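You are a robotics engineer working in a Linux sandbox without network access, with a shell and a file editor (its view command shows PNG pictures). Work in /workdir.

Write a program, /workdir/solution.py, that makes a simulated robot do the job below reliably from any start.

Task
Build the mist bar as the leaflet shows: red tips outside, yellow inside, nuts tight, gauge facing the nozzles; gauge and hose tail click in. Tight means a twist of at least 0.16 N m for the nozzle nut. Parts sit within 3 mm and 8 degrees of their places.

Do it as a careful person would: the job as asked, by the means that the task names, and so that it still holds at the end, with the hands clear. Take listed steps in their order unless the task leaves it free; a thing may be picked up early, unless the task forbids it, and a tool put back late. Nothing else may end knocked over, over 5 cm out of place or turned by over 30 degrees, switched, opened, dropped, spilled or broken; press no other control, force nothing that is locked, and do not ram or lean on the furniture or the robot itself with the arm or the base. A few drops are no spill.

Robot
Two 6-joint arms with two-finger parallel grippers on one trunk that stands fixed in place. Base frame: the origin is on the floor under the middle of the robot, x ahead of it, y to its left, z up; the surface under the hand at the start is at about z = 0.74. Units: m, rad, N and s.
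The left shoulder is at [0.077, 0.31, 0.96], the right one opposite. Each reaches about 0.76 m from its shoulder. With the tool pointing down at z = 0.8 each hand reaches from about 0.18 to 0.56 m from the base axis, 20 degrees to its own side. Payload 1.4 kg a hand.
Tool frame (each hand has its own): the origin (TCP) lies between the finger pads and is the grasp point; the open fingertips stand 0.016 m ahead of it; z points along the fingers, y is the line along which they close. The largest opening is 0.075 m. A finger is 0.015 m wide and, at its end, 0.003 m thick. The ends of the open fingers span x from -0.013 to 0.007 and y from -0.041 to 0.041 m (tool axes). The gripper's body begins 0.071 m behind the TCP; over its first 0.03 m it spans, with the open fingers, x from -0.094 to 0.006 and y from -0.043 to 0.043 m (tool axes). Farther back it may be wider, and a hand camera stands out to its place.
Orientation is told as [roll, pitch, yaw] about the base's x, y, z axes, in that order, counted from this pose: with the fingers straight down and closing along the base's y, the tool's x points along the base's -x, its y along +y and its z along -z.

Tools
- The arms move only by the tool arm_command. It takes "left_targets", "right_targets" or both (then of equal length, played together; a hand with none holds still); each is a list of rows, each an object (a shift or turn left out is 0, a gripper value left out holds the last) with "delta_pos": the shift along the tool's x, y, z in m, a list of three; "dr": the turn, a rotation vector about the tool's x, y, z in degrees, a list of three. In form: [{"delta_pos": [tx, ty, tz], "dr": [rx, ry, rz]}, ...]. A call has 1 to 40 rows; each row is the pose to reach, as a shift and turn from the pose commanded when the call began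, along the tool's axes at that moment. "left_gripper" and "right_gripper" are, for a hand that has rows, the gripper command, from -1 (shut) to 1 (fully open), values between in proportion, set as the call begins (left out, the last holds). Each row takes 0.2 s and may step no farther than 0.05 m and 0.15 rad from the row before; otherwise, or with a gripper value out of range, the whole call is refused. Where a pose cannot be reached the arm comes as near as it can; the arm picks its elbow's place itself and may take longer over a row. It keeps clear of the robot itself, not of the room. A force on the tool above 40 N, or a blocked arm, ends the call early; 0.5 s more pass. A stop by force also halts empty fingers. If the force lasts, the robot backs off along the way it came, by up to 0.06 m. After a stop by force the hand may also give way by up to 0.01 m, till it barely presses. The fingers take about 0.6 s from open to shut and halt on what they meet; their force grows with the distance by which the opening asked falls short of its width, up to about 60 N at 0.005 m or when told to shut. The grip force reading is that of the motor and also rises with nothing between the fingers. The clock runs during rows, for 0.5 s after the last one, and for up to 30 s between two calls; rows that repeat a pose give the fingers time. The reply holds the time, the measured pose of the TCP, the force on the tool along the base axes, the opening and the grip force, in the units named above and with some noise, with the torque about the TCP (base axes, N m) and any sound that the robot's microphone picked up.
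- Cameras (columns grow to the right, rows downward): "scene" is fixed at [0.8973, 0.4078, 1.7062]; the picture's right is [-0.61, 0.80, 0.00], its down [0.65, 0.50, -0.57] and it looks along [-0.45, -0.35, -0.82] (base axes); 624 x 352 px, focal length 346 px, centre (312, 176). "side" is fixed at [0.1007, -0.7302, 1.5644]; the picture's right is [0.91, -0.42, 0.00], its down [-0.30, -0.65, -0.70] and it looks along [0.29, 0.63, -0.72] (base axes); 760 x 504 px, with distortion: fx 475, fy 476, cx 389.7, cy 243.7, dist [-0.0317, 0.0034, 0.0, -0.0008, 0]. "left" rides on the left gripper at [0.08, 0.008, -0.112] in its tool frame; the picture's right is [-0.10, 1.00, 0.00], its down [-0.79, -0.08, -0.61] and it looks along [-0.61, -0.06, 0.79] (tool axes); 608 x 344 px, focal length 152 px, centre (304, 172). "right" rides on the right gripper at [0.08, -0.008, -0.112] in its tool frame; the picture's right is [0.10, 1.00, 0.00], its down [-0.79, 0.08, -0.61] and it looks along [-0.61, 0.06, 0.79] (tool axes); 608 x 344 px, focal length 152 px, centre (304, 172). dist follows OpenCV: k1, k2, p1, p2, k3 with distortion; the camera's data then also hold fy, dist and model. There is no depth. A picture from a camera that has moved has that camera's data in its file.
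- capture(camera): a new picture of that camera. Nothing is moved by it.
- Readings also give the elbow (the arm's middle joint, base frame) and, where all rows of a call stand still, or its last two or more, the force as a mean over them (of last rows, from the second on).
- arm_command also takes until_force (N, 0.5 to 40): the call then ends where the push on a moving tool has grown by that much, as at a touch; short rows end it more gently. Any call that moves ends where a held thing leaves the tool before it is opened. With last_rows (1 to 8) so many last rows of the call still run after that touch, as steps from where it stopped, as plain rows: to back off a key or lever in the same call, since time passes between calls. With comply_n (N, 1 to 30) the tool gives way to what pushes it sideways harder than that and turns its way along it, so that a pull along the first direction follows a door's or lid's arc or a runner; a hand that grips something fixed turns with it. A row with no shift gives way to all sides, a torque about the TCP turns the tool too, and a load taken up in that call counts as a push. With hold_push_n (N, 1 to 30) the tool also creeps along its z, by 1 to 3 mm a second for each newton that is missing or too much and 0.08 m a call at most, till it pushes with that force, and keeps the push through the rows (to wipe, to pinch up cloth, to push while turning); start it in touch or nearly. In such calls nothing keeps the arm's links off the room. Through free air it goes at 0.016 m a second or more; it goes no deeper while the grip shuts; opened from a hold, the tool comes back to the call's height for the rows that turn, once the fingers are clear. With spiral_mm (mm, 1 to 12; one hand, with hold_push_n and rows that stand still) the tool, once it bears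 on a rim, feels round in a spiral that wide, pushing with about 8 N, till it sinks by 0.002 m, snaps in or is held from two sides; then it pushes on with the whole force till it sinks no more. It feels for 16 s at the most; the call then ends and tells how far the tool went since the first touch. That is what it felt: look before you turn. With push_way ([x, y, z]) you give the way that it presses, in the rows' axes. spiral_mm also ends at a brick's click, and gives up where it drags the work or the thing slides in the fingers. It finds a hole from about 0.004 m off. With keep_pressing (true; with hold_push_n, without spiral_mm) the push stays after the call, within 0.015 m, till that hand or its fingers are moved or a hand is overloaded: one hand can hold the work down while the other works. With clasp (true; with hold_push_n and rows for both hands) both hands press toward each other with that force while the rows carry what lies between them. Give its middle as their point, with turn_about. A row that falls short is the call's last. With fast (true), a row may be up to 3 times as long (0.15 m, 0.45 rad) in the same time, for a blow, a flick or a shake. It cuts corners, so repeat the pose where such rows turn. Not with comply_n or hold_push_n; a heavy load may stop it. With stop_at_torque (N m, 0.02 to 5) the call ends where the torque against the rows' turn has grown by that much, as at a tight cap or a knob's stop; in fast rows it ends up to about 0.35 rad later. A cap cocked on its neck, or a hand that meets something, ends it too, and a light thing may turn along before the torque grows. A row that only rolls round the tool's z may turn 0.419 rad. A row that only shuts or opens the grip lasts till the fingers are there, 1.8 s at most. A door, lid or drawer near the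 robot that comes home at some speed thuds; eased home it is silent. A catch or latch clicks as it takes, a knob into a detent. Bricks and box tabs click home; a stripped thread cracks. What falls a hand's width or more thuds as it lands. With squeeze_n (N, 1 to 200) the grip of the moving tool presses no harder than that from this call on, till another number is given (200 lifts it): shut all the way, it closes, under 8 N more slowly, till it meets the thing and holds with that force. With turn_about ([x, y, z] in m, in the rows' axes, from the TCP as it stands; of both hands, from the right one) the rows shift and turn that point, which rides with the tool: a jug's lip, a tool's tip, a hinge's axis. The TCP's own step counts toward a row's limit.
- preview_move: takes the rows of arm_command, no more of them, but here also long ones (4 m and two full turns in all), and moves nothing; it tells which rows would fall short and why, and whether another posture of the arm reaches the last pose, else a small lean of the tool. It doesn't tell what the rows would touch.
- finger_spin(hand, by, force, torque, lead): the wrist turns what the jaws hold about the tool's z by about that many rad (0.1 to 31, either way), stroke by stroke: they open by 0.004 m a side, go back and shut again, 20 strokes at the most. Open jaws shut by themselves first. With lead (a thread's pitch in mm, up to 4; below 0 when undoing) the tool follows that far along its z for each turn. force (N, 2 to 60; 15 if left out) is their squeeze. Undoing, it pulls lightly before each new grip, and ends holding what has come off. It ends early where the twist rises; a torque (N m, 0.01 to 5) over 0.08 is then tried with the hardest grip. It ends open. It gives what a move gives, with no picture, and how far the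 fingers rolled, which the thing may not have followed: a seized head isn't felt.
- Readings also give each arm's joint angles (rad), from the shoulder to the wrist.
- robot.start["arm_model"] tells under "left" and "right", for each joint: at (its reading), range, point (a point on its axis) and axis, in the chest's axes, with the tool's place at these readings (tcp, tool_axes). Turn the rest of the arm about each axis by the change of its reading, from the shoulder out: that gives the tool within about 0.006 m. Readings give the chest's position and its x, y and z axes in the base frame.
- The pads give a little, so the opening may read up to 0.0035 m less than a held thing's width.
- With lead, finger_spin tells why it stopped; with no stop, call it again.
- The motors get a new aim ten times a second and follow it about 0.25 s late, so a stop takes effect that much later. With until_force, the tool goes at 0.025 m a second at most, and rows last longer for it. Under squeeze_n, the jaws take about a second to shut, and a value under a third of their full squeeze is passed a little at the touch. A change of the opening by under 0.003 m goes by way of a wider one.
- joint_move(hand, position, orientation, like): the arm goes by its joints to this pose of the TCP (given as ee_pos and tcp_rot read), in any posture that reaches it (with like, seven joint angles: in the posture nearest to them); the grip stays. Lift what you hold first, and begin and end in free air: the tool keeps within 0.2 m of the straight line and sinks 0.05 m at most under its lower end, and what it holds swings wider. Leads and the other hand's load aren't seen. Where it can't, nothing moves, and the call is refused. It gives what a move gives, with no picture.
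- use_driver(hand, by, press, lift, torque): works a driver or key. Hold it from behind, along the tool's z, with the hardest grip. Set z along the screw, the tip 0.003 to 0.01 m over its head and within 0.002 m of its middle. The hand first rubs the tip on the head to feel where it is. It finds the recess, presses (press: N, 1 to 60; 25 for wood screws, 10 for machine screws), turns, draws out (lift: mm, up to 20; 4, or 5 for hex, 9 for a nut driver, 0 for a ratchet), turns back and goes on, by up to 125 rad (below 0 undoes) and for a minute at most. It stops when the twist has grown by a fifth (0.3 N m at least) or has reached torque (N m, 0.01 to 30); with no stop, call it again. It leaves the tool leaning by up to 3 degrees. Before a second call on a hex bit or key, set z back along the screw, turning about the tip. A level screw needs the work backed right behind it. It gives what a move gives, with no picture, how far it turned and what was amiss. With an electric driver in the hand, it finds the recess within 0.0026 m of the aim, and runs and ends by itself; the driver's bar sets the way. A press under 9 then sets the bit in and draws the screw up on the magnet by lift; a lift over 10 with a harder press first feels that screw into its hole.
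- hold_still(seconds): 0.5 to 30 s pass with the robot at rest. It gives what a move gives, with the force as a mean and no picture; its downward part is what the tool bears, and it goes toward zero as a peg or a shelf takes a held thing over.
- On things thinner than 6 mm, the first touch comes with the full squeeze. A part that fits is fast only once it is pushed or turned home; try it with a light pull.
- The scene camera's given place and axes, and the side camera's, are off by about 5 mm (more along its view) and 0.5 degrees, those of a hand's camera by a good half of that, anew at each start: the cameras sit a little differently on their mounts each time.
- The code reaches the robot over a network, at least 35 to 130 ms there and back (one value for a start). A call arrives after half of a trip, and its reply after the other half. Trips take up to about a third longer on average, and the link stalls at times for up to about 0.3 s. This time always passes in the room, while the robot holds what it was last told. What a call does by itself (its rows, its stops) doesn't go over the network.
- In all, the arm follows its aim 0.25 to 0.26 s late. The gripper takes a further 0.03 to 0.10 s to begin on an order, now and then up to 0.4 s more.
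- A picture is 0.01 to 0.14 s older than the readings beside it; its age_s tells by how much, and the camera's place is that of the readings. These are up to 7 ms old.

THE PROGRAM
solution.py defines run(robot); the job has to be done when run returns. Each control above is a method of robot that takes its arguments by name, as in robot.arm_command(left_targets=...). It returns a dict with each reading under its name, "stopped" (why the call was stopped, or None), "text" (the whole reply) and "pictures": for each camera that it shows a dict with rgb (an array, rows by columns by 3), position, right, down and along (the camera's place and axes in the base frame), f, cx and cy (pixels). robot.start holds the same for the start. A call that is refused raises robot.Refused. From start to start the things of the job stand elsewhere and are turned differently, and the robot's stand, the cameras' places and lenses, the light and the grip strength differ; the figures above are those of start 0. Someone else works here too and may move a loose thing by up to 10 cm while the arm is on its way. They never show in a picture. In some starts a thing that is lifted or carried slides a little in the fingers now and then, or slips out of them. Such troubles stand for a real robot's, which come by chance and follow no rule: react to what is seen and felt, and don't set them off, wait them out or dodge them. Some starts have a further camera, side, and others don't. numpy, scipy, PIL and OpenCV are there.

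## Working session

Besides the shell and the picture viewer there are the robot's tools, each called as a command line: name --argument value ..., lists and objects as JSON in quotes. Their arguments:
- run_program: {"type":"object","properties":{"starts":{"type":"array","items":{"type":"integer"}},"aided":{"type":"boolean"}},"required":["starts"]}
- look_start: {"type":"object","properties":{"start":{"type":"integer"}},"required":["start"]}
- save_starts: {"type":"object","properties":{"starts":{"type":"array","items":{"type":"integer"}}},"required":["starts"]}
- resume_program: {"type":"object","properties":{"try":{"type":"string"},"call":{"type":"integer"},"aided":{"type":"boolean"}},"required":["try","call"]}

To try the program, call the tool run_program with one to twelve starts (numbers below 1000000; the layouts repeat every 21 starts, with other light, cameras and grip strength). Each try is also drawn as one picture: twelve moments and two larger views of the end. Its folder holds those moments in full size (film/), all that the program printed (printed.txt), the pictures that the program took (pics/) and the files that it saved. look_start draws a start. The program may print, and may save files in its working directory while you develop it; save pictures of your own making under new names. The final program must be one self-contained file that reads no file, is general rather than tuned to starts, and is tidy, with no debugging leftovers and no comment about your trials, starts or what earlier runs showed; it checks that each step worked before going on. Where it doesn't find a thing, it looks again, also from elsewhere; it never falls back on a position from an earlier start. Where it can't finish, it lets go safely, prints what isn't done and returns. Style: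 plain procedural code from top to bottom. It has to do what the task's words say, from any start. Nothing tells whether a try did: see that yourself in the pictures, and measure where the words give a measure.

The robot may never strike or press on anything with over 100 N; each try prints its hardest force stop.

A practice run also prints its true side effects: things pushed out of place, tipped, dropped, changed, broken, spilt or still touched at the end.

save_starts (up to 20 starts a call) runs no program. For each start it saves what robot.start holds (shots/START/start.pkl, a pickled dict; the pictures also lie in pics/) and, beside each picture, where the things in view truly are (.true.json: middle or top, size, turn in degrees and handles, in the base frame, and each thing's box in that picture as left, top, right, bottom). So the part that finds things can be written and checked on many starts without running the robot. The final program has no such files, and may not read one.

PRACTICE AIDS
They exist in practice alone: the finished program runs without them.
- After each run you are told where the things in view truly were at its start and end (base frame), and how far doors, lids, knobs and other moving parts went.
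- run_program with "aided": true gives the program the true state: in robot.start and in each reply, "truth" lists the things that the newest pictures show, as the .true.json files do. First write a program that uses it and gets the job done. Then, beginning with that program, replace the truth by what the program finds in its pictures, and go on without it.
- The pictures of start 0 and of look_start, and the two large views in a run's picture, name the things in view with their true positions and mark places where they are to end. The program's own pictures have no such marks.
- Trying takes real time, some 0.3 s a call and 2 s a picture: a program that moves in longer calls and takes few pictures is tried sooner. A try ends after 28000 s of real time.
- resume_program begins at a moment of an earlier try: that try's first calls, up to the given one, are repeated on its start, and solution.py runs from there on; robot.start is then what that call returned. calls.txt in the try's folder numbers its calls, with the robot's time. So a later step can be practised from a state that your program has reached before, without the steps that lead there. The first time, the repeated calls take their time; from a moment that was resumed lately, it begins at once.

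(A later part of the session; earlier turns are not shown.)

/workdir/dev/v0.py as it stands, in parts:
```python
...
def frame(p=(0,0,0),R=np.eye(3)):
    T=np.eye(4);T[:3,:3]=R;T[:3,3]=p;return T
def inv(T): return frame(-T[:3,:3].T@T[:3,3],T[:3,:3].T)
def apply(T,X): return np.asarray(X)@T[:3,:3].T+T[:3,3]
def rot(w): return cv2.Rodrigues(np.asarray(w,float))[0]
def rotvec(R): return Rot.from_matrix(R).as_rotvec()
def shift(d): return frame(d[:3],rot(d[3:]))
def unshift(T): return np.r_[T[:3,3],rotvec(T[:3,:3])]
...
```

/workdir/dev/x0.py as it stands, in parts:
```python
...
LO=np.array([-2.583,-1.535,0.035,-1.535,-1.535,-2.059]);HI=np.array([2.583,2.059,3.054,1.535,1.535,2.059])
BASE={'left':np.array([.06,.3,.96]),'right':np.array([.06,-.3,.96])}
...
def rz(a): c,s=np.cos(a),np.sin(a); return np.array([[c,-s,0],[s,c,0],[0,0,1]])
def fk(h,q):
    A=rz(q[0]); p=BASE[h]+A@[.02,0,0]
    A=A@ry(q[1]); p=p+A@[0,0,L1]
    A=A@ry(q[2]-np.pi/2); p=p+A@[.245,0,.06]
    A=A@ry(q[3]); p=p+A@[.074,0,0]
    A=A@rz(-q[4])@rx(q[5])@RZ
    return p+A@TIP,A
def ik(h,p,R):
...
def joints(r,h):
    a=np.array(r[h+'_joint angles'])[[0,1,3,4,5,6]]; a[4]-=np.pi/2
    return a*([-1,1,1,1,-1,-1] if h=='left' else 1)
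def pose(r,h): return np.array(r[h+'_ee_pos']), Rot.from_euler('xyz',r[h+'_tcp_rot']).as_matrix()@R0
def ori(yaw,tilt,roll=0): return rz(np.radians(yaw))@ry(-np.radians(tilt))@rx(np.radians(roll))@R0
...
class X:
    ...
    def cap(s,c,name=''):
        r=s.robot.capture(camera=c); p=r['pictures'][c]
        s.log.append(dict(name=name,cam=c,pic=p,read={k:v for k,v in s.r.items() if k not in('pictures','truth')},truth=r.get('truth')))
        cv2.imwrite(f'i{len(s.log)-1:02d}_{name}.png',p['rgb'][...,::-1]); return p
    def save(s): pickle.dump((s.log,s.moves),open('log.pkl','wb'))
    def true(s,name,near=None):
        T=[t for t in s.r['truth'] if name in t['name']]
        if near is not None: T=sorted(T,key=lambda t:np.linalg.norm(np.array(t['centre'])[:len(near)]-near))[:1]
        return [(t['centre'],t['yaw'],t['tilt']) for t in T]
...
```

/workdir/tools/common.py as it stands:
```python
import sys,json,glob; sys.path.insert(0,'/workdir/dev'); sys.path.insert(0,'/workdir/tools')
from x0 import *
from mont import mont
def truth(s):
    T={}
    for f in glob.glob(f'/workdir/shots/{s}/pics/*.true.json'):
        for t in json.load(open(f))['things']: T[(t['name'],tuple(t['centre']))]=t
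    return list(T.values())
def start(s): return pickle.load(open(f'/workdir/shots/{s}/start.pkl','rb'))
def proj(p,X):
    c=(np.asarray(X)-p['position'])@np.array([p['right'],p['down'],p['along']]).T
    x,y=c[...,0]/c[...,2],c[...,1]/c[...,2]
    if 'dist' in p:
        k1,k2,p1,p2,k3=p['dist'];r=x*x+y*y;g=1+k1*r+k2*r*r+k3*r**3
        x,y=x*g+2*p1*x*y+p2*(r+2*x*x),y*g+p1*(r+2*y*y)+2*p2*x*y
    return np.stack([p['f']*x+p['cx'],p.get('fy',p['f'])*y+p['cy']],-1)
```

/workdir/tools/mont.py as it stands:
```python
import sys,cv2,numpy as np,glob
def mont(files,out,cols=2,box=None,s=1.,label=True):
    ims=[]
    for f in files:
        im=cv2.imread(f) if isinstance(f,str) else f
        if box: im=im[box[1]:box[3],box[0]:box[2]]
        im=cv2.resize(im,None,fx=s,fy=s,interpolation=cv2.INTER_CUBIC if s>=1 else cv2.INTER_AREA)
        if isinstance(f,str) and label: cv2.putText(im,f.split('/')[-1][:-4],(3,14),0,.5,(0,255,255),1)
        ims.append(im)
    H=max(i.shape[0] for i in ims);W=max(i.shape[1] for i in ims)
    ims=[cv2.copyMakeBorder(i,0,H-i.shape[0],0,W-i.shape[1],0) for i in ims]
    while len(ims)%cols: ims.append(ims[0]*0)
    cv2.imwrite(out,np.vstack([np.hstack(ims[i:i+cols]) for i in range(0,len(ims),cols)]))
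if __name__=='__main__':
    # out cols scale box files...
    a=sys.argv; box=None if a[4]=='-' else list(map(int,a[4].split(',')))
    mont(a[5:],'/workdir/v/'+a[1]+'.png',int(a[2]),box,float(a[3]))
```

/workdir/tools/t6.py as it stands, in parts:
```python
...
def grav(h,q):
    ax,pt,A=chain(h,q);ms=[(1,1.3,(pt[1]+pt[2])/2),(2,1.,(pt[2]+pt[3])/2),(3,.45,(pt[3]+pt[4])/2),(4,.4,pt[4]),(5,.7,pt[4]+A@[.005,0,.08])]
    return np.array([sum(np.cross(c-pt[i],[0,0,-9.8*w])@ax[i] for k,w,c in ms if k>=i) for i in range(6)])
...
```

```bash
cd /workdir; cat > tools/t7.py <<'E'
from t6 import *
out={}
for s in (0,1,3):
    W=[l for l in V if l['s']==s and l['r'] and l['r']['score']>.5 and l['r']['n']>150]
    def f(x,raw=False):
        o=[]
        for l in W:
            y=x[:12] if l['cam']=='left' else x[12:24];T=l['T'].copy();T[:3,3]=apply(T,[0,-.02,.07])*58/58.7-T[:3,:3]@[0,-.02,.07]
            C=l['M']@shift([x[24],x[25]-.001,0,0,0,x[26]])@inv(T)
            o.append(unshift(inv(frame(*fk(l['cam'],l['q']+y[:6]))@l['mount']@shift(y[6:12]))@C))
        o=np.array(o)
        return o if raw else np.r_[(o/np.r_[[.001]*3,[.005]*3]).ravel(),x/np.r_[np.tile(np.r_[[.012]*3,[.05]*3,[.003]*3,[.005]*3],2),.0003,.0007,.005]]
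    x=least_squares(f,np.zeros(27),loss='soft_l1').x;print(s,(x*1e3).round(1),(1.48*np.median(abs(f(x,True)),0)*1e3).round(1))
    out[tuple(start(s)['left_ee_pos'])]=dict(left=x[:12],right=x[12:24])
pickle.dump(out,open('dev/cal.pkl','wb'))
E
python3 tools/t7.py
cat > dev/x1.py <<'E'
from v0 import *
FR=np.array([6,14,13,12,8,7])*1e-3
def P(*a): print(*a,file=open('out.txt','a'))
class Y(X):
    def __init__(s,robot,key=None):
        super().__init__(robot);C=pickle.load(open('/workdir/dev/cal.pkl','rb'))
        s.cal=list(C.values())[key] if key is not None else C[min(C,key=lambda k:np.linalg.norm(np.array(k)-robot.start['left_ee_pos']))]
        s.lag={h:np.array([-FR,FR]) for h in BASE};s.T={}
    def q(s,h):
        q=ik(h,*pose(s.r,h));return joints(s.r,h) if q is None else q
    def tcp(s,h): return fk(h,s.q(h)+s.cal[h][:6])
    def raw(s,h,poses,grip=None,**kw):
        for k in range(0,len(poses),40):
            p0,Ra=s.cmd[h]
            a={h+'_targets':[dict(delta_pos=(Ra.T@(p-p0)).tolist(),dr=np.degrees(rotvec(Ra.T@R)).tolist()) for p,R in poses[k:k+40]]}
            if grip is not None: a[h+'_gripper']=grip/.0375-1
            r=s.r=s.robot.arm_command(**a,**kw); s.cmd[h]=poses[k:k+40][-1]
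            s.moves.append((h,s.cmd[h],{k:v for k,v in r.items() if k not in('text','pictures')}))
            ex=s.extra()
            if ex or r['stopped']: P('   !',r['stopped'],ex)
            if r['stopped'] or any('out of reach' in k for k in ex): s.cmd[h]=pose(r,h); return False
        return True
    def extra(s): return {k:v for k,v in s.r.items() if not k.startswith(('left_','right_','chest','text','truth','pictures','clock','stop')) and 'allow a turn' not in k}
    def track(s,h,Q,grip=None,learn=True,**kw):
        q0=s.q(h);c=ik(h,*s.cmd[h]);c=q0 if c is None else c;off=c-q0;prev=q0;rows=[];last=c
        for q in Q:
            d=q-prev;mv=np.abs(d)>7e-4;off=np.where(mv,np.where(d>0,s.lag[h][1],s.lag[h][0]),off);prev=np.where(mv,q,prev)
            t=np.clip(q+off,LO+.002,HI-.002);t[2]=max(t[2],.3);n=1
            while True:
                Ps=[fk(h,last+(t-last)*i/n) for i in range(n+1)]
                if all(np.linalg.norm(a[0]-b[0])<.04 and np.linalg.norm(rotvec(a[1].T@b[1]))<.13 for a,b in zip(Ps,Ps[1:])): break
                n+=1
            rows+=Ps[1:];last=t
        ok=s.raw(h,rows,grip,**kw)
        if ok and learn:
            q=s.q(h);d=q-q0
            for j in range(6):
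                if abs(d[j])>.002 or abs(Q[-1][j]-q0[j])>7e-4:
                    k=int(Q[-1][j]>q0[j]);s.lag[h][k,j]=np.clip(off[j]+.8*(Q[-1][j]-q[j]),-.05,.05)
        return ok
    def tq(s,h,p,R):
        global LO
        import x0;lo,hi=x0.LO,x0.HI;x0.LO,x0.HI=lo+s.cal[h][:6],hi+s.cal[h][:6]
        q=ik(h,np.array(p,float),R);x0.LO,x0.HI=lo,hi
        if q is None: raise Exception(f'unreachable {h} {p}')
        return q-s.cal[h][:6]
    def J(s,h,p,R,grip=None,**kw): s.T[h]=(np.array(p,float),R);return s.track(h,[s.tq(h,p,R)],grip,**kw)
    def L(s,h,p,R=None,grip=None,step=.01,n=1,tol=.0005,**kw):
        p0,Ra=s.T[h];R=Ra if R is None else R;p=np.array(p,float);w=rotvec(Ra.T@R);s.T[h]=(p,R)
        m=int(max(np.linalg.norm(p-p0)/step,np.linalg.norm(w)/.1))+1
        ok=s.track(h,[s.tq(h,p0+(p-p0)*i/m,Ra@rot(w*i/m)) for i in range(1,m+1)],grip,**kw);E=[s.tcp(h)[0]-p]
        while ok and len(E)<n and np.linalg.norm(E[-1])>tol:
            ok=s.track(h,[s.tq(h,p,R)]);E.append(s.tcp(h)[0]-p)
        return (np.array(E)*1e3).round(1).tolist()
    def G(s,h,w,rows=3,**kw):
        s.raw(h,[s.cmd[h]]*rows,w,**kw);return s.r[h+'_finger_gap'],s.r[h+'_finger_force']
    def FT(s,h): return s.r[h+'_ft_force'],s.r[h+'_torque']
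    def pick(s,h,name,near,R,dz,sq=20,w=.04):
        c=np.array(s.true(name,near)[0][0]);p=c+[0,0,dz]-R[:,2]*.011
        s.J(h,[*p[:2],.86],R,w);s.L(h,p+[0,0,.03],n=2);e=s.L(h,p,n=4);s.cap(h,'pre')
        g=s.G(h,0,6,squeeze_n=sq);s.cap(h,'held');a=s.true(name,c);s.L(h,[*p[:2],.86]);s.cap(h,'up')
        P('pick',name,c,e,g,a,s.true(name,s.tcp(h)[0]),s.tcp(h)[0])
        return p-c
E
cat > solution.py <<'E'
import sys; sys.path.insert(0,'/workdir/dev')
from x1 import *
def run(robot):
    x=Y(robot);h='left'
    try:
        c,yaw,_=x.true('manifold')[0];M=frame([*c[:2],.74],rz(np.radians(yaw)))
        N=[apply(M,[k*.058,-.021,.07]) for k in(-1.5,-.5,.5,1.5)]
        R=ori(-20,10)
        def trial(name,off,n,zc,offs,depth):
            p=n+off+[0,0,zc]
            x.J(h,[*p[:2],.87],R)
            for d in offs:
                q=p+np.array([*d,0])*1e-3
                x.L(h,q+[0,0,.012]);x.L(h,q+[0,0,.006]);e=x.L(h,q+[0,0,.003],n=4);a=x.true(name,n);x.cap(h,'over')
                e2=x.L(h,q-[0,0,depth],step=.002,learn=False)
                P(name,d,e[-1],len(e),a,'->',e2,x.true(name,n),x.FT(h)[0])
            x.cap(h,'in');P(x.G(h,.035));x.L(h,[*p[:2],.87]);P('released',x.true(name,n));x.cap(h,'done')
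        off=x.pick(h,'strainer',[.437,.27],R,.0135)
        trial('strainer',off,N[0],.0155,[(0,0),(0,1),(0,2),(0,3),(0,-1),(0,-2),(0,-3),(1,0),(2,0),(3,0),(-1,0),(-2,0),(-3,0),(0,0)],.01)
        off=x.pick(h,'red',[.40,.2],R,.006)
        trial('red',off,N[0],.009+.007,[(0,0),(0,1),(0,2),(0,-1),(0,-2),(1,0),(2,0),(-1,0),(-2,0),(0,0)],.006)
        # is the manifold free?
        p=apply(M,[-.11,-.055,.04]);x.J(h,[*p[:2],.87],R,0);x.L(h,p,n=2)
        for i in range(1,8):
            e=x.L(h,p+M[:3,1]*.01*i,learn=False);P('push',e,x.FT(h)[0],x.true('manifold'))
            if abs(x.true('manifold')[0][1]-yaw)>3: break
    finally: x.save()
E
(for i in $(seq 1 12); do sleep 15; top -bn1 | head -12 | tail -9 | cut -c1-90; done > v/top.txt 2>&1 &)
```

```text
0 [-51.2  -9.4   5.2 -72.8 -30.1  10.3   0.3  -0.2  -4.9   3.   -3.8  -2.7 -29.    7.6  -4.9  33.5  34.1  -7.7   0.5  -4.2  -0.8   0.4   2.7   1.6  17.4   5.7 -42.6] [1.5 1.6 0.6 4.4 2.7 2.8]
1 [-14.6   3.4   5.5  33.3 -46.6  15.2  -1.5  -0.8  -5.5   5.9  -1.8  -0.5  -9.4  11.3   8.   49.1   0.5  61.8  -1.7  -0.   -0.8   3.6  -0.8   0.6  -0.1  -9.7 -13.5] [1.8 1.1 1.  3.  2.8 3.1]
3 [-21.2  -7.7  17.6  -1.3 -43.2  38.6  -1.7   2.2  -0.2  -1.9   1.4   2.3  -5.1  27.4 -36.3  71.8  30.  -21.5   0.1  -0.7   3.5   4.3   4.    2.3   0.7  -5.4 -10.4] [1.5 0.8 1.  4.6 4.1 3.5]
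```

run_program --starts '[3]' --aided true

```text
start 3: the program ran to its end; ended at 220 s after 230 calls; force stops 0; side effects: mistbar base is still touched; picture: runs/006_start3/film.png
truly, at the start (base frame, m): mist bar manifold middle [0.518, 0.088, 0.775], turned -90.0 degrees; nozzle strainer middle [0.621, 0.11, 0.755], turned -16.0 degrees; red spray tip middle [0.38, 0.053, 0.749], turned 19.0 degrees; nozzle strainer middle [0.437, 0.27, 0.763], turned 160.0 degrees; yellow spray tip middle [0.356, 0.287, 0.747], turned -88.0 degrees; nozzle strainer middle [0.622, 0.053, 0.755], turned 54.0 degrees; yellow spray tip middle [0.504, 0.309, 0.757], turned 169.0 degrees; nozzle strainer middle [0.338, 0.267, 0.755], turned -109.0 degrees; red spray tip middle [0.604, 0.399, 0.757], turned -27.0 degrees; nozzle nut middle [0.513, -0.143, 0.759], turned 18.0 degrees; nozzle nut middle [0.555, -0.276, 0.759], turned -103.0 degrees; nozzle nut middle [0.404, -0.343, 0.751], turned -174.0 degrees; nozzle nut middle [0.362, -0.257, 0.751], turned -92.0 degrees; pressure gauge middle [0.632, 0.293, 0.787], turned -38.0 degrees; hose tail middle [0.477, -0.405, 0.768], turned -151.0 degrees; white fittings board middle [0.532, -0.187, 0.749], turned -92.0 degrees
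truly, at the end (base frame, m): mist bar manifold middle [0.518, 0.088, 0.775], turned -90.0 degrees; nozzle strainer middle [0.621, 0.11, 0.755], turned -16.0 degrees; red spray tip middle [0.497, 0.173, 0.815], turned -2.0 degrees; nozzle strainer middle [0.533, 0.138, 0.748], turned -102.0 degrees; yellow spray tip middle [0.356, 0.287, 0.747], turned -88.0 degrees; nozzle strainer middle [0.622, 0.053, 0.755], turned 54.0 degrees; yellow spray tip middle [0.504, 0.309, 0.757], turned 169.0 degrees; nozzle strainer middle [0.338, 0.267, 0.755], turned -109.0 degrees; red spray tip middle [0.604, 0.399, 0.757], turned -27.0 degrees; nozzle nut middle [0.513, -0.143, 0.759], turned 18.0 degrees; nozzle nut middle [0.555, -0.276, 0.759], turned -103.0 degrees; nozzle nut middle [0.404, -0.343, 0.751], turned -174.0 degrees; nozzle nut middle [0.362, -0.257, 0.751], turned -92.0 degrees; pressure gauge middle [0.632, 0.293, 0.787], turned -38.0 degrees; hose tail middle [0.477, -0.405, 0.768], turned -151.0 degrees; white parts board middle [0.507, 0.385, 0.75], turned -90.0 degrees
```

```bash
cd /workdir; cat runs/006_start3/out.txt; sed -n 19,25p v/top.txt
```

```text
pick strainer [0.437 0.27  0.763] [[0.2, 0.4, -0.0]] (0.0162, 16.8) [([0.437, 0.271, 0.764], 160.0, 2)] [([0.437, 0.27, 0.84], 160.0, 2)] [0.4358 0.2694 0.8617]
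strainer (0, 0) [-1.5, 0.4, -1.9] 4 [([0.495, 0.176, 0.829], 160.0, 2)] -> [[1.4, -0.0, -0.3]] [([0.498, 0.176, 0.818], 160.0, 2)] [1.2, -1.5, 1.0]
strainer (0, 1) [0.4, 0.1, -0.7] 4 [([0.497, 0.177, 0.831], 160.0, 2)] -> [[0.6, -0.7, 5.4]] [([0.498, 0.177, 0.824], 160.0, 2)] [0.8, -0.5, 2.6]
strainer (0, 2) [-0.6, -0.1, -2.6] 4 [([0.496, 0.178, 0.829], 160.0, 2)] -> [[0.3, -0.3, 6.4]] [([0.496, 0.177, 0.825], 160.0, 3)] [3.1, -1.6, 6.4]
strainer (0, 3) [-0.0, 0.3, -0.0] 2 [([0.496, 0.18, 0.831], 160.0, 4)] -> [[0.1, -0.1, 6.5]] [([0.496, 0.179, 0.826], 160.0, 3)] [0.1, 0.3, 3.8]
strainer (0, -1) [0.3, -0.2, 2.0] 4 [([0.497, 0.177, 0.833], 161.0, 3)] -> [[1.1, -1.1, 1.8]] [([0.498, 0.175, 0.82], 160.0, 3)] [0.7, 0.2, 0.9]
strainer (0, -2) [-0.2, 0.2, -0.1] 3 [([0.496, 0.176, 0.831], 160.0, 4)] -> [[1.9, -0.5, 3.4]] [([0.498, 0.175, 0.822], 160.0, 3)] [-0.2, -0.1, 1.2]
strainer (0, -3) [2.1, -0.8, 1.3] 4 [([0.498, 0.174, 0.832], 160.0, 3)] -> [[1.5, -0.5, 0.8]] [([0.498, 0.174, 0.82], 161.0, 3)] [0.5, -0.7, 0.7]
strainer (1, 0) [-0.4, -0.2, -0.5] 4 [([0.497, 0.176, 0.831], 160.0, 3)] -> [[0.6, -0.7, 1.8]] [([0.498, 0.175, 0.821], 160.0, 3)] [0.2, 0.1, 0.4]
strainer (2, 0) [2.0, -0.2, 0.1] 4 [([0.5, 0.176, 0.831], 160.0, 3)] -> [[-0.4, -0.8, 2.5]] [([0.498, 0.175, 0.821], 160.0, 4)] [-0.2, -0.5, 1.2]
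strainer (3, 0) [-1.1, 0.2, 0.5] 4 [([0.497, 0.176, 0.831], 160.0, 4)] -> [[-0.8, -0.3, 1.9]] [([0.498, 0.175, 0.821], 160.0, 3)] [-0.3, -0.2, 1.8]
strainer (-1, 0) [2.4, -0.4, 1.1] 4 [([0.498, 0.177, 0.833], 160.0, 3)] -> [[-0.1, 0.2, 6.3]] [([0.495, 0.177, 0.825], 161.0, 3)] [1.6, -0.1, 5.3]
strainer (-2, 0) [-0.0, -0.1, 2.2] 4 [([0.494, 0.178, 0.834], 160.0, 3)] -> [[2.7, -0.1, 5.7]] [([0.497, 0.177, 0.825], 161.0, 3)] [-0.4, -0.3, 1.5]
strainer (-3, 0) [-0.3, -0.1, 0.4] 4 [([0.493, 0.178, 0.832], 160.0, 3)] -> [[0.9, -0.4, 6.5]] [([0.495, 0.177, 0.825], 160.0, 3)] [3.2, -0.4, 6.3]
strainer (0, 0) [1.2, -0.6, 3.8] 4 [([0.497, 0.177, 0.834], 160.0, 3)] -> [[0.3, 0.2, 6.2]] [([0.496, 0.177, 0.825], 160.0, 4)] [1.1, 0.2, 5.0]
(0.0354, 0.0)
released [([0.533, 0.138, 0.748], -102.0, 83)]
pick red [0.38  0.053 0.749] [[0.6, -0.2, 1.2], [-0.9, 1.1, -2.0], [-0.6, 0.9, -1.2], [-1.2, -0.4, -0.7]] (0.0108, 18.4) [([0.381, 0.055, 0.749], 19.0, 0)] [([0.38, 0.056, 0.841], 19.0, 0)] [0.3772 0.0553 0.8578]
red (0, 0) [-0.2, -0.1, -0.8] 4 [([0.497, 0.176, 0.83], 19.0, 0)] -> [[0.4, 0.8, 2.9]] [([0.497, 0.177, 0.825], 19.0, 0)] [0.7, -0.3, 0.4]
red (0, 1) [-0.2, 0.6, 0.3] 4 [([0.496, 0.178, 0.83], 18.0, 0)] -> [[1.1, -0.6, 2.4]] [([0.498, 0.177, 0.824], 19.0, 0)] [0.6, 0.6, 0.4]
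red (0, 2) [-0.3, 0.5, -0.8] 4 [([0.497, 0.178, 0.831], 19.0, 0)] -> [[0.1, 0.6, 2.2]] [([0.497, 0.178, 0.824], 19.0, 0)] [-1.0, -0.4, 1.2]
red (0, -1) [-0.2, 1.5, -1.8] 4 [([0.497, 0.176, 0.828], 19.0, 0)] -> [[-1.0, -0.2, -1.7]] [([0.497, 0.176, 0.82], 19.0, 0)] [1.7, -0.3, 1.1]
red (0, -2) [-3.2, 0.7, -2.5] 4 [([0.494, 0.177, 0.829], 19.0, 0)] -> [[1.3, -0.8, 1.1]] [([0.499, 0.175, 0.823], 19.0, 1)] [0.2, 0.6, 0.8]
red (1, 0) [-0.1, -0.3, 1.3] 4 [([0.498, 0.176, 0.832], 18.0, 1)] -> [[-0.0, -0.0, -0.8]] [([0.498, 0.176, 0.821], 18.0, 0)] [3.1, -0.7, 1.0]
red (2, 0) [0.1, 0.3, -0.2] 4 [([0.499, 0.176, 0.83], 18.0, 0)] -> [[0.4, 0.1, 1.9]] [([0.499, 0.176, 0.824], 18.0, 0)] [-0.8, -0.2, 0.9]
red (-1, 0) [0.3, -0.2, 2.6] 4 [([0.496, 0.177, 0.833], 18.0, 0)] -> [[2.2, -0.8, 2.8]] [([0.498, 0.176, 0.825], 18.0, 1)] [-1.9, 0.7, 1.3]
red (-2, 0) [1.0, 0.2, 1.1] 4 [([0.496, 0.177, 0.832], 18.0, 0)] -> [[-0.3, -0.6, 2.1]] [([0.495, 0.177, 0.824], 18.0, 0)] [0.6, -0.4, 0.8]
red (0, 0) [-0.5, 0.4, 2.0] 4 [([0.497, 0.177, 0.833], 18.0, 0)] -> [[-0.5, -0.2, -0.2]] [([0.497, 0.177, 0.822], 18.0, 0)] [0.5, -0.4, 0.6]
(0.0348, 0.1)
released [([0.498, 0.173, 0.815], 19.0, 0)]
push [[-9.8, 2.1, 9.0]] [-6.3, 2.6, 7.3] [([0.518, 0.088, 0.775], -90.0, 0)]
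push [[-18.9, 3.1, 9.7]] [-8.1, 1.9, 7.5] [([0.518, 0.088, 0.775], -90.0, 0)]
push [[-27.3, 4.2, 10.1]] [-13.4, 2.6, 11.0] [([0.518, 0.088, 0.775], -90.0, 0)]
push [[-37.0, 5.0, 10.9]] [-11.6, 2.0, 9.2] [([0.518, 0.088, 0.775], -90.0, 0)]
push [[-46.2, 5.2, 11.5]] [-6.5, 1.1, 9.2] [([0.518, 0.088, 0.775], -90.0, 0)]
push [[-55.6, 5.4, 11.7]] [-9.5, 0.9, 9.9] [([0.518, 0.088, 0.775], -90.0, 0)]
push [[-64.5, 5.3, 12.0]] [-12.0, 1.4, 8.2] [([0.518, 0.088, 0.775], -90.0, 0)]
MiB Mem :   3984.7 total,   2901.5 free,    337.3 used,    973.4 buff/cache     
MiB Swap:      0.0 total,      0.0 free,      0.0 used.   3647.5 avail Mem 

  PID USER      PR  NI    VIRT    RES    SHR S  %CPU  %MEM     TIME+ COMMAND
    1 root      10 -10   64864  12608   9916 S   0.0   0.3   0:07.23 process_a+
    2 root      20   0       0      0      0 S   0.0   0.0   0:00.00 kthreadd
    3 root      20   0       0      0      0 S   0.0   0.0   0:00.00 pool_work+
```

```bash
cd /workdir; cat > tools/t7.py <<'E'
from t6 import *
out={}
for s in (0,1,3):
  o_={}
  _,mv=pickle.load(open(f'runs/005_start{s}/log.pkl','rb'));cm={r['clock']:c for h,c,r in mv}
  for h in BASE:
    W=[l for l in V if l['s']==s and l['cam']==h and l['r'] and l['r']['score']>.5 and l['r']['n']>150]
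    for l in W: l['g']=grav(h,l['q']);l['e']=ik(h,*cm[l['read']['clock']])-l['q']
    def f(x,raw=False):
        o=[]
        for l in W:
            T=l['T'].copy();T[:3,3]=apply(T,[0,-.02,.07])*58/58.7-T[:3,:3]@[0,-.02,.07]
            C=l['M']@shift([0,-.001,0,0,0,0])@inv(T)
            o.append(unshift(inv(frame(x[12:15])@frame(*fk(h,l['q']+x[:6]+x[15:21]*np.tanh(l['e']/.003)+x[21:27]*l['g']))@l['mount']@shift(x[6:12]))@C))
        o=np.array(o)
        return o if raw else np.r_[(o/np.r_[[.001]*3,[.005]*3]).ravel(),x/np.r_[[.015]*3,[.05]*3,[.003]*3,[.005]*3,[.02]*3,[.003]*6,[1e-6]*6]]
    x=least_squares(f,np.zeros(27),loss='soft_l1',x_scale=np.r_[[1]*21,[1e-3]*6]).x;q0=joints(start(s),h)
    print(s,h[0],(x[:21]*1e3).round(1),'\n   comp',((fk(h,q0)[0]-fk(h,q0+x[:6])[0])*1e3).round(1),'rms',(1.48*np.median(abs(f(x,True)),0)*1e3).round(1))
    o_[h]=x
  out[tuple(start(s)['left_ee_pos'])]=o_
pickle.dump(out,open('dev/cal.pkl','wb'))
E
python3 tools/t7.py; python3 - <<'E'
import sys;sys.path.insert(0,'tools')
from common import *
_,mv=pickle.load(open('runs/006_start3/log.pkl','rb'));h='left'
q0=ik(h,*mv[10][1])
for _,c,r in mv[7:34]: print(r['clock'],((ik(h,*c)-q0)*1e3).round(0),((ik(h,*pose(r,h))-q0)*1e3).round(0),r[h+'_ft_force'])
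E
```

```text
0 l [ -5.7   1.6 -15.7 -64.1 -29.3  12.7   0.2   1.3  -5.6   2.9  -4.5  -2.9 -22.6  -1.9  -2.3  -2.8   0.3  -0.3  -0.1  -1.5   0.4] 
   comp [-15.1 -13.3  -2.2] rms [0.7 0.9 0.4 4.3 1.5 1.7]
0 r [12.4 -6.8  2.8 41.9 33.2 -8.2  0.9 -3.1 -1.7 -0.8  2.4  1.3  9.  -0.2 -5.3 -3.3 -0.5  0.1  0.9 -0.9  0.2] 
   comp [ 8.8  7.4 -2.2] rms [0.7 1.7 0.2 3.9 3.6 2.8]
1 l [ -0.9  -0.8   1.4  41.8 -46.1  15.   -2.   -0.1  -5.8   5.6  -1.7  -0.4   7.1  -6.5  -3.6  -3.6  -1.    0.5  -0.7  -0.3   0.4] 
   comp [12.6 -1.1 -3. ] rms [0.7 0.8 0.5 3.6 3.8 2.8]
1 r [ 4.4 13.5  7.6 47.9  0.2 62.5 -1.2 -1.1  0.1  2.8 -0.6  0.6 14.4 -7.7  2.2 -3.5 -0.1 -0.8 -1.  -1.3  0.5] 
   comp [  9.8 -10.2   2.5] rms [0.9 1.5 0.5 2.5 3.7 3.8]
3 l [ -0.2  -0.5   2.4   5.9 -43.2  44.   -1.8   3.2  -0.8  -1.8   0.4   1.5   0.2  -5.2  -2.1  -5.5  -1.   -0.5  -0.7  -1.   -0.2] 
   comp [ 6.  -6.2 -1.3] rms [1.1 1.  0.6 3.8 4.3 3.2]
3 r [  7.4   6.7 -17.3  77.3  28.9 -19.4   0.3  -1.4   2.3   1.    3.    1.7  14.3  -0.9  -4.6  -3.2  -0.5  -1.2  -1.1  -2.2   0.1] 
   comp [10.9 11.  -4.2] rms [1.1 0.8 0.5 3.2 2.1 2.4]
14.6 [ -4.  23. -22.  30. -11.  -1.] [ -8.   0. -16.  26.  -3.  -4.] [0.9, 0.1, 0.9]
15.4 [ -2.  34. -15.  18. -13.  -0.] [ -7.  16. -12.  21.  -9.  -3.] [-3.5, 0.7, 0.0]
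16.5 [-1.  1. -7.  4. -2.  0.] [ -7.  15. -12.  12.  -8.  -3.] [0.0, 0.5, -0.7]
17.4 [0. 0. 0. 0. 0. 0.] [-6. 13. -7.  5. -8. -4.] [5.7, -1.3, -0.2]
18.2 [ 1. 33.  3. 12.  2.  0.] [-5. 13.  6.  4. -6. -3.] [2.5, -0.7, 0.8]
19.1 [  0.  34. -19.  14.   3.   0.] [-6. 16.  2.  6. -5. -4.] [-4.3, -0.1, -0.7]
21.2 [  1.  46.  25. -42.   3.   1.] [ -4.  29.  24. -40.  -3.  -4.] [1.2, -1.5, 1.0]
22.4 [  3.  -8. -44.  44.  -9.   2.] [ -2.  10. -34.  38.  -3.  -2.] [-0.9, 0.6, -1.6]
23.3 [ -2.  29. -10.  10. -10.   3.] [ -2.  13. -12.  14.  -5.   0.] [-1.3, -0.4, 0.8]
24.1 [-3. 29. -0.  1. -9. -3.] [-5. 16. -4.  5. -7. -1.] [-1.0, -0.7, 1.3]
25.0 [ 1. -3.  2.  2. -7. -3.] [-2. 11.  3. -4. -7. -2.] [6.1, -1.4, -0.8]
25.8 [ -2.  27. -13.   9.  -5.   2.] [-3. 13.  3. -1. -5. -1.] [-5.1, 1.3, -1.2]
26.6 [ -3.  28. -17.  15.  -4.   3.] [-3. 13.  3. -1. -5. -1.] [-3.3, 0.1, 0.5]
28.8 [ -3.  40.  29. -41.  -5.   3.] [ -4.  16.  25. -31.  -2.   3.] [0.8, -0.5, 2.6]
30.0 [  2. -10. -41.  49.  -9.   5.] [ -0.  16. -39.  49.  -3.   3.] [-0.8, 0.4, -2.1]
30.8 [ -1. -14.  -7.  11. -10.   3.] [ -4.   1. -13.  10.  -8.   1.] [4.5, -0.6, -0.2]
31.6 [ 1. 26.  5.  4. -4.  3.] [-1.  9. -4. 10. -7.  3.] [1.8, -0.9, 1.7]
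32.4 [ 1. 29.  9.  0. -2.  3.] [-3. 13.  8.  1. -7.  1.] [0.0, 0.0, 1.4]
33.2 [ 1. 28. -5.  8. -0.  3.] [-2. 20.  4.  5. -5.  2.] [-4.2, 2.0, -0.5]
34.0 [ 1. 22. -8.  7.  1.  2.] [-2. 19. -1.  6. -5.  2.] [-0.7, 0.0, 0.4]
36.2 [  2.  41.  34. -40.   1.   2.] [ -1.  18.  18. -21.  -2.   3.] [3.1, -1.6, 6.4]
37.4 [  4.   8. -28.  37.  -7.   4.] [ 2. 17. -7. 28. -1.  4.] [0.8, -0.6, -2.7]
38.2 [ 3.  2. -2. 13. -9.  3.] [ 2. 15. -2. 12. -3.  4.] [4.2, -0.7, 0.6]
39.0 [  2.  -0.   3.   4. -10.   3.] [ 1. 11.  5.  5. -2.  5.] [3.5, -1.0, 0.1]
39.9 [  2.  -1. -16.   4. -11.   5.] [ 0. 10.  5.  2. -7.  3.] [-0.3, -1.0, -0.7]
42.0 [  3.  40.  32. -38.   2.   5.] [  1.  13.  26. -25.  -3.   4.] [0.1, 0.3, 3.8]
43.2 [ -6.  -3. -49.  46. -10.  -3.] [ -4.  10. -41.  43.  -8.   3.] [-1.3, 1.6, -0.9]
```

```bash
cd /workdir; python3 - <<'E'
s=open('dev/x1.py').read()
s=s.replace("def tcp(s,h): return fk(h,s.q(h)+s.cal[h][:6])","def tcp(s,h):\n        p,R=fk(h,s.q(h)+s.cal[h][:6]);return p+s.cal[h][12:15],R")
s=s.replace("q=ik(h,np.array(p,float),R);x0.LO","q=ik(h,np.array(p,float)-s.cal[h][12:15],R);x0.LO")
s=s.replace("np.clip(off[j]+.8*(Q[-1][j]-q[j]),-.05,.05)","np.clip(off[j]+.35*(Q[-1][j]-q[j]),-.04,.04)")
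s=s.replace("    def G(s,","""    def fine(s,h,n=4,tol=.0004):
        p=s.T[h][0];E=[]
        for i in range(n+1):
            e=(p-s.tcp(h)[0]);E.append((-e*1e3).round(1).tolist())
            if np.linalg.norm(e[:2])<tol or i==n: break
            q=s.q(h);Jm=np.array([(fk(h,q+np.eye(6)[j]*1e-4)[0]-fk(h,q)[0])[:2]*1e4 for j in(3,4)]).T
            q[3:5]+=np.linalg.solve(Jm,e[:2]);s.track(h,[q])
        s.T[h]=s.tcp(h)
        return E
    def wiggle(s,h,p,rad,turns=2,**kw):
        R=s.T[h][1];Q=[];q=s.tq(h,p,R);Jm=np.array([(fk(h,q+np.eye(6)[j]*1e-4)[0]-fk(h,q)[0])[:2]*1e4 for j in(3,4)]).T;n=8*turns
        for i in range(1,n+1):
            t=q.copy();t[3:5]+=np.linalg.solve(Jm,rad*(.3+.7*i/n)*np.array([np.cos(i*np.pi/4),np.sin(i*np.pi/4)]));Q.append(t)
        s.track(h,Q+[q],learn=False,**kw);s.T[h]=(p,R);return ((s.tcp(h)[0]-p)*1e3).round(1)
    def resync(s,h):
        p,rpy=s.r[h+'_ee_pos'],s.r[h+'_tcp_rot'];c=pose(s.r,h)
        s.r=s.robot.joint_move(hand=h,position=p,orientation=rpy,like=s.r[h+'_joint angles']);s.cmd[h]=c;s.T[h]=s.tcp(h)
        if s.extra() or s.r['stopped']: P('resync',s.extra(),s.r['stopped'])
    def G(s,""")
open('dev/x1.py','w').write(s)
E
cat > solution.py <<'E'
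import sys; sys.path.insert(0,'/workdir/dev')
from x1 import *
def run(robot):
    x=Y(robot);h='left'
    try:
        c,yaw,_=x.true('manifold')[0];M=frame([*c[:2],.74],rz(np.radians(yaw)))
        N=[apply(M,[k*.058,-.021,.07]) for k in(-1.5,-.5,.5,1.5)]
        def trial(h,R,name,off,n,zc,offs,depth,mode):
            p=n+off+[0,0,zc]
            x.J(h,[*p[:2],.88],R)
            for d in offs:
                q=p+np.array([*d,0])*1e-3
                x.L(h,q+[0,0,.012],R);x.L(h,q+[0,0,.004],step=.004);e=x.fine(h);a=x.true(name,n);t=x.r['clock'];x.cap(h,'over')
                if mode=='own':
                    e2=x.L(h,q-[0,0,depth],step=.003,learn=False);b=x.true(name,n);e2=x.wiggle(h,q-[0,0,depth],.004)
                    P(name,d,e,a,'->',b,e2,x.true(name,n),x.FT(h)[0])
                else:
                    x.raw(h,[x.cmd[h]]*2,hold_push_n=4,spiral_mm=5,push_way=(x.cmd[h][1].T@[0,0,-1]).tolist())
                    P(name,d,e,a,'->',x.true(name,n),x.FT(h)[0],round(x.r['clock']-t,1));x.resync(h)
            x.cap(h,'in')
        def rel(h,name,n):
            x.G(h,.04);x.L(h,[*x.T[h][0][:2],.88]);P('released',x.true(name,n));x.cap(h,'done')
        if abs(c[1])<.01:
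            h='right';p=apply(M,[.058,-.021,.04]);R=ori(0,20)
            x.J(h,[*p[:2],.88],ori(90,0,0)if 0 else rz(0)@ry(-.3)@ori(90,0),.075);x.L(h,p+[0,0,.0],n=2);P(x.G(h,0,6));x.cap(h,'bar')
            for i in range(1,6):
                e=x.L(h,p+[0,0,.012*i],learn=False);P('lift',e,x.FT(h),x.true('manifold'))
            x.L(h,p,learn=False);x.G(h,.075);x.L(h,[*p[:2],.88]);return
        mode='own' if c[1]>.07 else 'spiral';n=N[3] if mode=='own' else N[2];R=ori(-30,25)
        off=x.pick(h,'strainer',[.437,.27],R,.0135,sq=35)
        trial(h,R,'strainer',off,n,.0155,[(0,3),(0,-3),(3,0),(-3,0),(2,2),(0,0)],.008,mode);rel(h,'strainer',n)
        off=x.pick(h,'red',[.40,.2],R,.006,sq=35)
        trial(h,R,'red',off,n,.009+.007,[(0,3),(0,-3),(3,0),(-3,0),(0,0)],.006,mode);rel(h,'red',n)
        x.J(h,[.3,.4,.95],ori(20,10));h='right';R=ori(30,25)
        off=x.pick(h,'nut',[.38,-.23],R,.003,sq=35,w=.05)
        trial(h,R,'nut',off,n,.011+.022,[(0,0)],.028,'own');p=x.T[h][0];x.G(h,.04);P('nut',x.true('nut',n))
        for k in range(12):
            c=np.array(x.true('nut',n)[0][0]);c[:2]=n[:2]
            def at(a): R=ori(30+a,25);return c+[0,0,.003]-R[:,2]*.011,R
            x.L(h,*at(40),n=2);x.G(h,0,5,squeeze_n=15);a=x.true('nut',n)
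            p,R=at(-40);x.L(h,p-[0,0,.003],R,learn=False);P('turn',a,x.true('nut',n),x.FT(h),np.degrees(rotvec(x.tcp(h)[1]@R.T)).round(1));x.G(h,.04)
        x.cap(h,'nut');rel(h,'nut',n)
    finally: x.save()
E
```

```text
(no output)
```

run_program --starts '[0,1,3]' --aided true

```text
start 0: the program ran to its end; ended at 21 s after 13 calls; force stops 0; side effects: none; picture: runs/007_start0/film.png
truly, at the start (base frame, m): mist bar manifold middle [0.515, -0.003, 0.775], turned -89.0 degrees; nozzle strainer middle [0.389, 0.36, 0.763], turned 25.0 degrees; red spray tip middle [0.577, 0.3, 0.757], turned 30.0 degrees; nozzle strainer middle [0.445, 0.447, 0.755], turned -31.0 degrees; yellow spray tip middle [0.685, 0.311, 0.749], turned 150.0 degrees; nozzle strainer middle [0.644, 0.028, 0.755], turned 170.0 degrees; yellow spray tip middle [0.383, 0.085, 0.749], turned -127.0 degrees; nozzle strainer middle [0.647, -0.08, 0.755], turned 105.0 degrees; red spray tip middle [0.351, 0.352, 0.749], turned -7.0 degrees; nozzle nut middle [0.443, -0.507, 0.751], turned -22.0 degrees; nozzle nut middle [0.364, -0.11, 0.751], turned -134.0 degrees; nozzle nut middle [0.454, -0.357, 0.759], turned -179.0 degrees; nozzle nut middle [0.517, -0.158, 0.756], turned -148.0 degrees; pressure gauge middle [0.631, 0.211, 0.787], turned -133.0 degrees; hose tail middle [0.344, -0.245, 0.768], turned 63.0 degrees; white fittings board middle [0.507, -0.295, 0.749], turned -90.0 degrees
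truly, at the end (base frame, m): mist bar manifold middle [0.505, -0.008, 0.775], turned -92.0 degrees; nozzle strainer middle [0.389, 0.36, 0.763], turned 25.0 degrees; red spray tip middle [0.577, 0.3, 0.757], turned 30.0 degrees; nozzle strainer middle [0.445, 0.447, 0.755], turned -31.0 degrees; yellow spray tip middle [0.685, 0.311, 0.749], turned 150.0 degrees; nozzle strainer middle [0.644, 0.028, 0.755], turned 170.0 degrees; yellow spray tip middle [0.383, 0.085, 0.749], turned -127.0 degrees; nozzle strainer middle [0.647, -0.08, 0.755], turned 105.0 degrees; red spray tip middle [0.351, 0.352, 0.749], turned -7.0 degrees; nozzle nut middle [0.443, -0.507, 0.751], turned -22.0 degrees; nozzle nut middle [0.364, -0.11, 0.751], turned -134.0 degrees; nozzle nut middle [0.454, -0.357, 0.759], turned -179.0 degrees; nozzle nut middle [0.517, -0.158, 0.756], turned -148.0 degrees; pressure gauge middle [0.631, 0.211, 0.787], turned -133.0 degrees; hose tail middle [0.344, -0.245, 0.768], turned 63.0 degrees; white fittings board middle [0.507, -0.295, 0.749], turned -90.0 degrees

start 1: the program ran to its end; ended at 440 s after 206 calls; force stops 0; side effects: none; picture: runs/007_start1/film.png
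truly, at the start (base frame, m): mist bar manifold middle [0.534, 0.052, 0.775], turned -93.0 degrees; nozzle strainer middle [0.395, 0.543, 0.755], turned -61.0 degrees; red spray tip middle [0.445, 0.417, 0.757], turned -7.0 degrees; nozzle strainer middle [0.578, 0.26, 0.763], turned 131.0 degrees; yellow spray tip middle [0.402, 0.451, 0.757], turned 14.0 degrees; nozzle strainer middle [0.523, 0.243, 0.763], turned -77.0 degrees; yellow spray tip middle [0.389, 0.34, 0.757], turned -7.0 degrees; nozzle strainer middle [0.492, 0.433, 0.763], turned -41.0 degrees; red spray tip middle [0.727, 0.132, 0.749], turned 2.0 degrees; nozzle nut middle [0.454, -0.225, 0.759], turned -9.0 degrees; nozzle nut middle [0.383, -0.211, 0.751], turned 9.0 degrees; nozzle nut middle [0.703, -0.246, 0.759], turned 134.0 degrees; nozzle nut middle [0.441, -0.428, 0.751], turned 46.0 degrees; pressure gauge middle [0.654, 0.421, 0.787], turned -16.0 degrees; hose tail middle [0.404, -0.112, 0.768], turned -42.0 degrees; white parts board middle [0.522, 0.358, 0.75], turned -93.0 degrees
truly, at the end (base frame, m): mist bar manifold middle [0.534, 0.052, 0.775], turned -93.0 degrees; nozzle strainer middle [0.395, 0.543, 0.755], turned -61.0 degrees; red spray tip middle [0.511, 0.025, 0.824], turned -5.0 degrees; nozzle strainer middle [0.578, 0.26, 0.763], turned 131.0 degrees; yellow spray tip middle [0.402, 0.451, 0.757], turned 14.0 degrees; nozzle strainer middle [0.511, 0.025, 0.804], turned -78.0 degrees; yellow spray tip middle [0.389, 0.34, 0.757], turned -7.0 degrees; nozzle strainer middle [0.492, 0.433, 0.763], turned -41.0 degrees; red spray tip middle [0.727, 0.132, 0.749], turned 2.0 degrees; nozzle nut middle [0.454, -0.225, 0.759], turned -9.0 degrees; nozzle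 nut middle [0.511, 0.025, 0.815], turned 131.0 degrees; nozzle nut middle [0.703, -0.246, 0.759], turned 134.0 degrees; nozzle nut middle [0.441, -0.428, 0.751], turned 46.0 degrees; pressure gauge middle [0.654, 0.421, 0.787], turned -16.0 degrees; hose tail middle [0.404, -0.112, 0.768], turned -42.0 degrees; white parts board middle [0.522, 0.358, 0.75], turned -93.0 degrees

start 3: the program ran to its end; ended at 331 s after 207 calls; force stops 0; side effects: none; picture: runs/007_start3/film.png
truly, at the start (base frame, m): mist bar manifold middle [0.518, 0.088, 0.775], turned -90.0 degrees; nozzle strainer middle [0.621, 0.11, 0.755], turned -16.0 degrees; red spray tip middle [0.38, 0.053, 0.749], turned 19.0 degrees; nozzle strainer middle [0.437, 0.27, 0.763], turned 160.0 degrees; yellow spray tip middle [0.356, 0.287, 0.747], turned -88.0 degrees; nozzle strainer middle [0.622, 0.053, 0.755], turned 54.0 degrees; yellow spray tip middle [0.504, 0.309, 0.757], turned 169.0 degrees; nozzle strainer middle [0.338, 0.267, 0.755], turned -109.0 degrees; red spray tip middle [0.604, 0.399, 0.757], turned -27.0 degrees; nozzle nut middle [0.513, -0.143, 0.759], turned 18.0 degrees; nozzle nut middle [0.555, -0.276, 0.759], turned -103.0 degrees; nozzle nut middle [0.404, -0.343, 0.751], turned -174.0 degrees; nozzle nut middle [0.362, -0.257, 0.751], turned -92.0 degrees; pressure gauge middle [0.632, 0.293, 0.787], turned -38.0 degrees; hose tail middle [0.477, -0.405, 0.768], turned -151.0 degrees; white fittings board middle [0.532, -0.187, 0.749], turned -92.0 degrees
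truly, at the end (base frame, m): mist bar manifold middle [0.517, 0.088, 0.775], turned -91.0 degrees; nozzle strainer middle [0.621, 0.11, 0.755], turned -16.0 degrees; red spray tip middle [0.494, 0.001, 0.815], turned 22.0 degrees; nozzle strainer middle [0.592, -0.022, 0.753], turned -86.0 degrees; yellow spray tip middle [0.356, 0.287, 0.747], turned -88.0 degrees; nozzle strainer middle [0.622, 0.053, 0.755], turned 54.0 degrees; yellow spray tip middle [0.504, 0.309, 0.757], turned 169.0 degrees; nozzle strainer middle [0.338, 0.267, 0.755], turned -109.0 degrees; red spray tip middle [0.604, 0.399, 0.757], turned -27.0 degrees; nozzle nut middle [0.513, -0.143, 0.759], turned 18.0 degrees; nozzle nut middle [0.555, -0.276, 0.759], turned -103.0 degrees; nozzle nut middle [0.404, -0.343, 0.751], turned -174.0 degrees; nozzle nut middle [0.495, 0.001, 0.815], turned 31.0 degrees; pressure gauge middle [0.632, 0.293, 0.787], turned -38.0 degrees; hose tail middle [0.477, -0.405, 0.768], turned -151.0 degrees; white fittings board middle [0.532, -0.187, 0.749], turned -92.0 degrees
```

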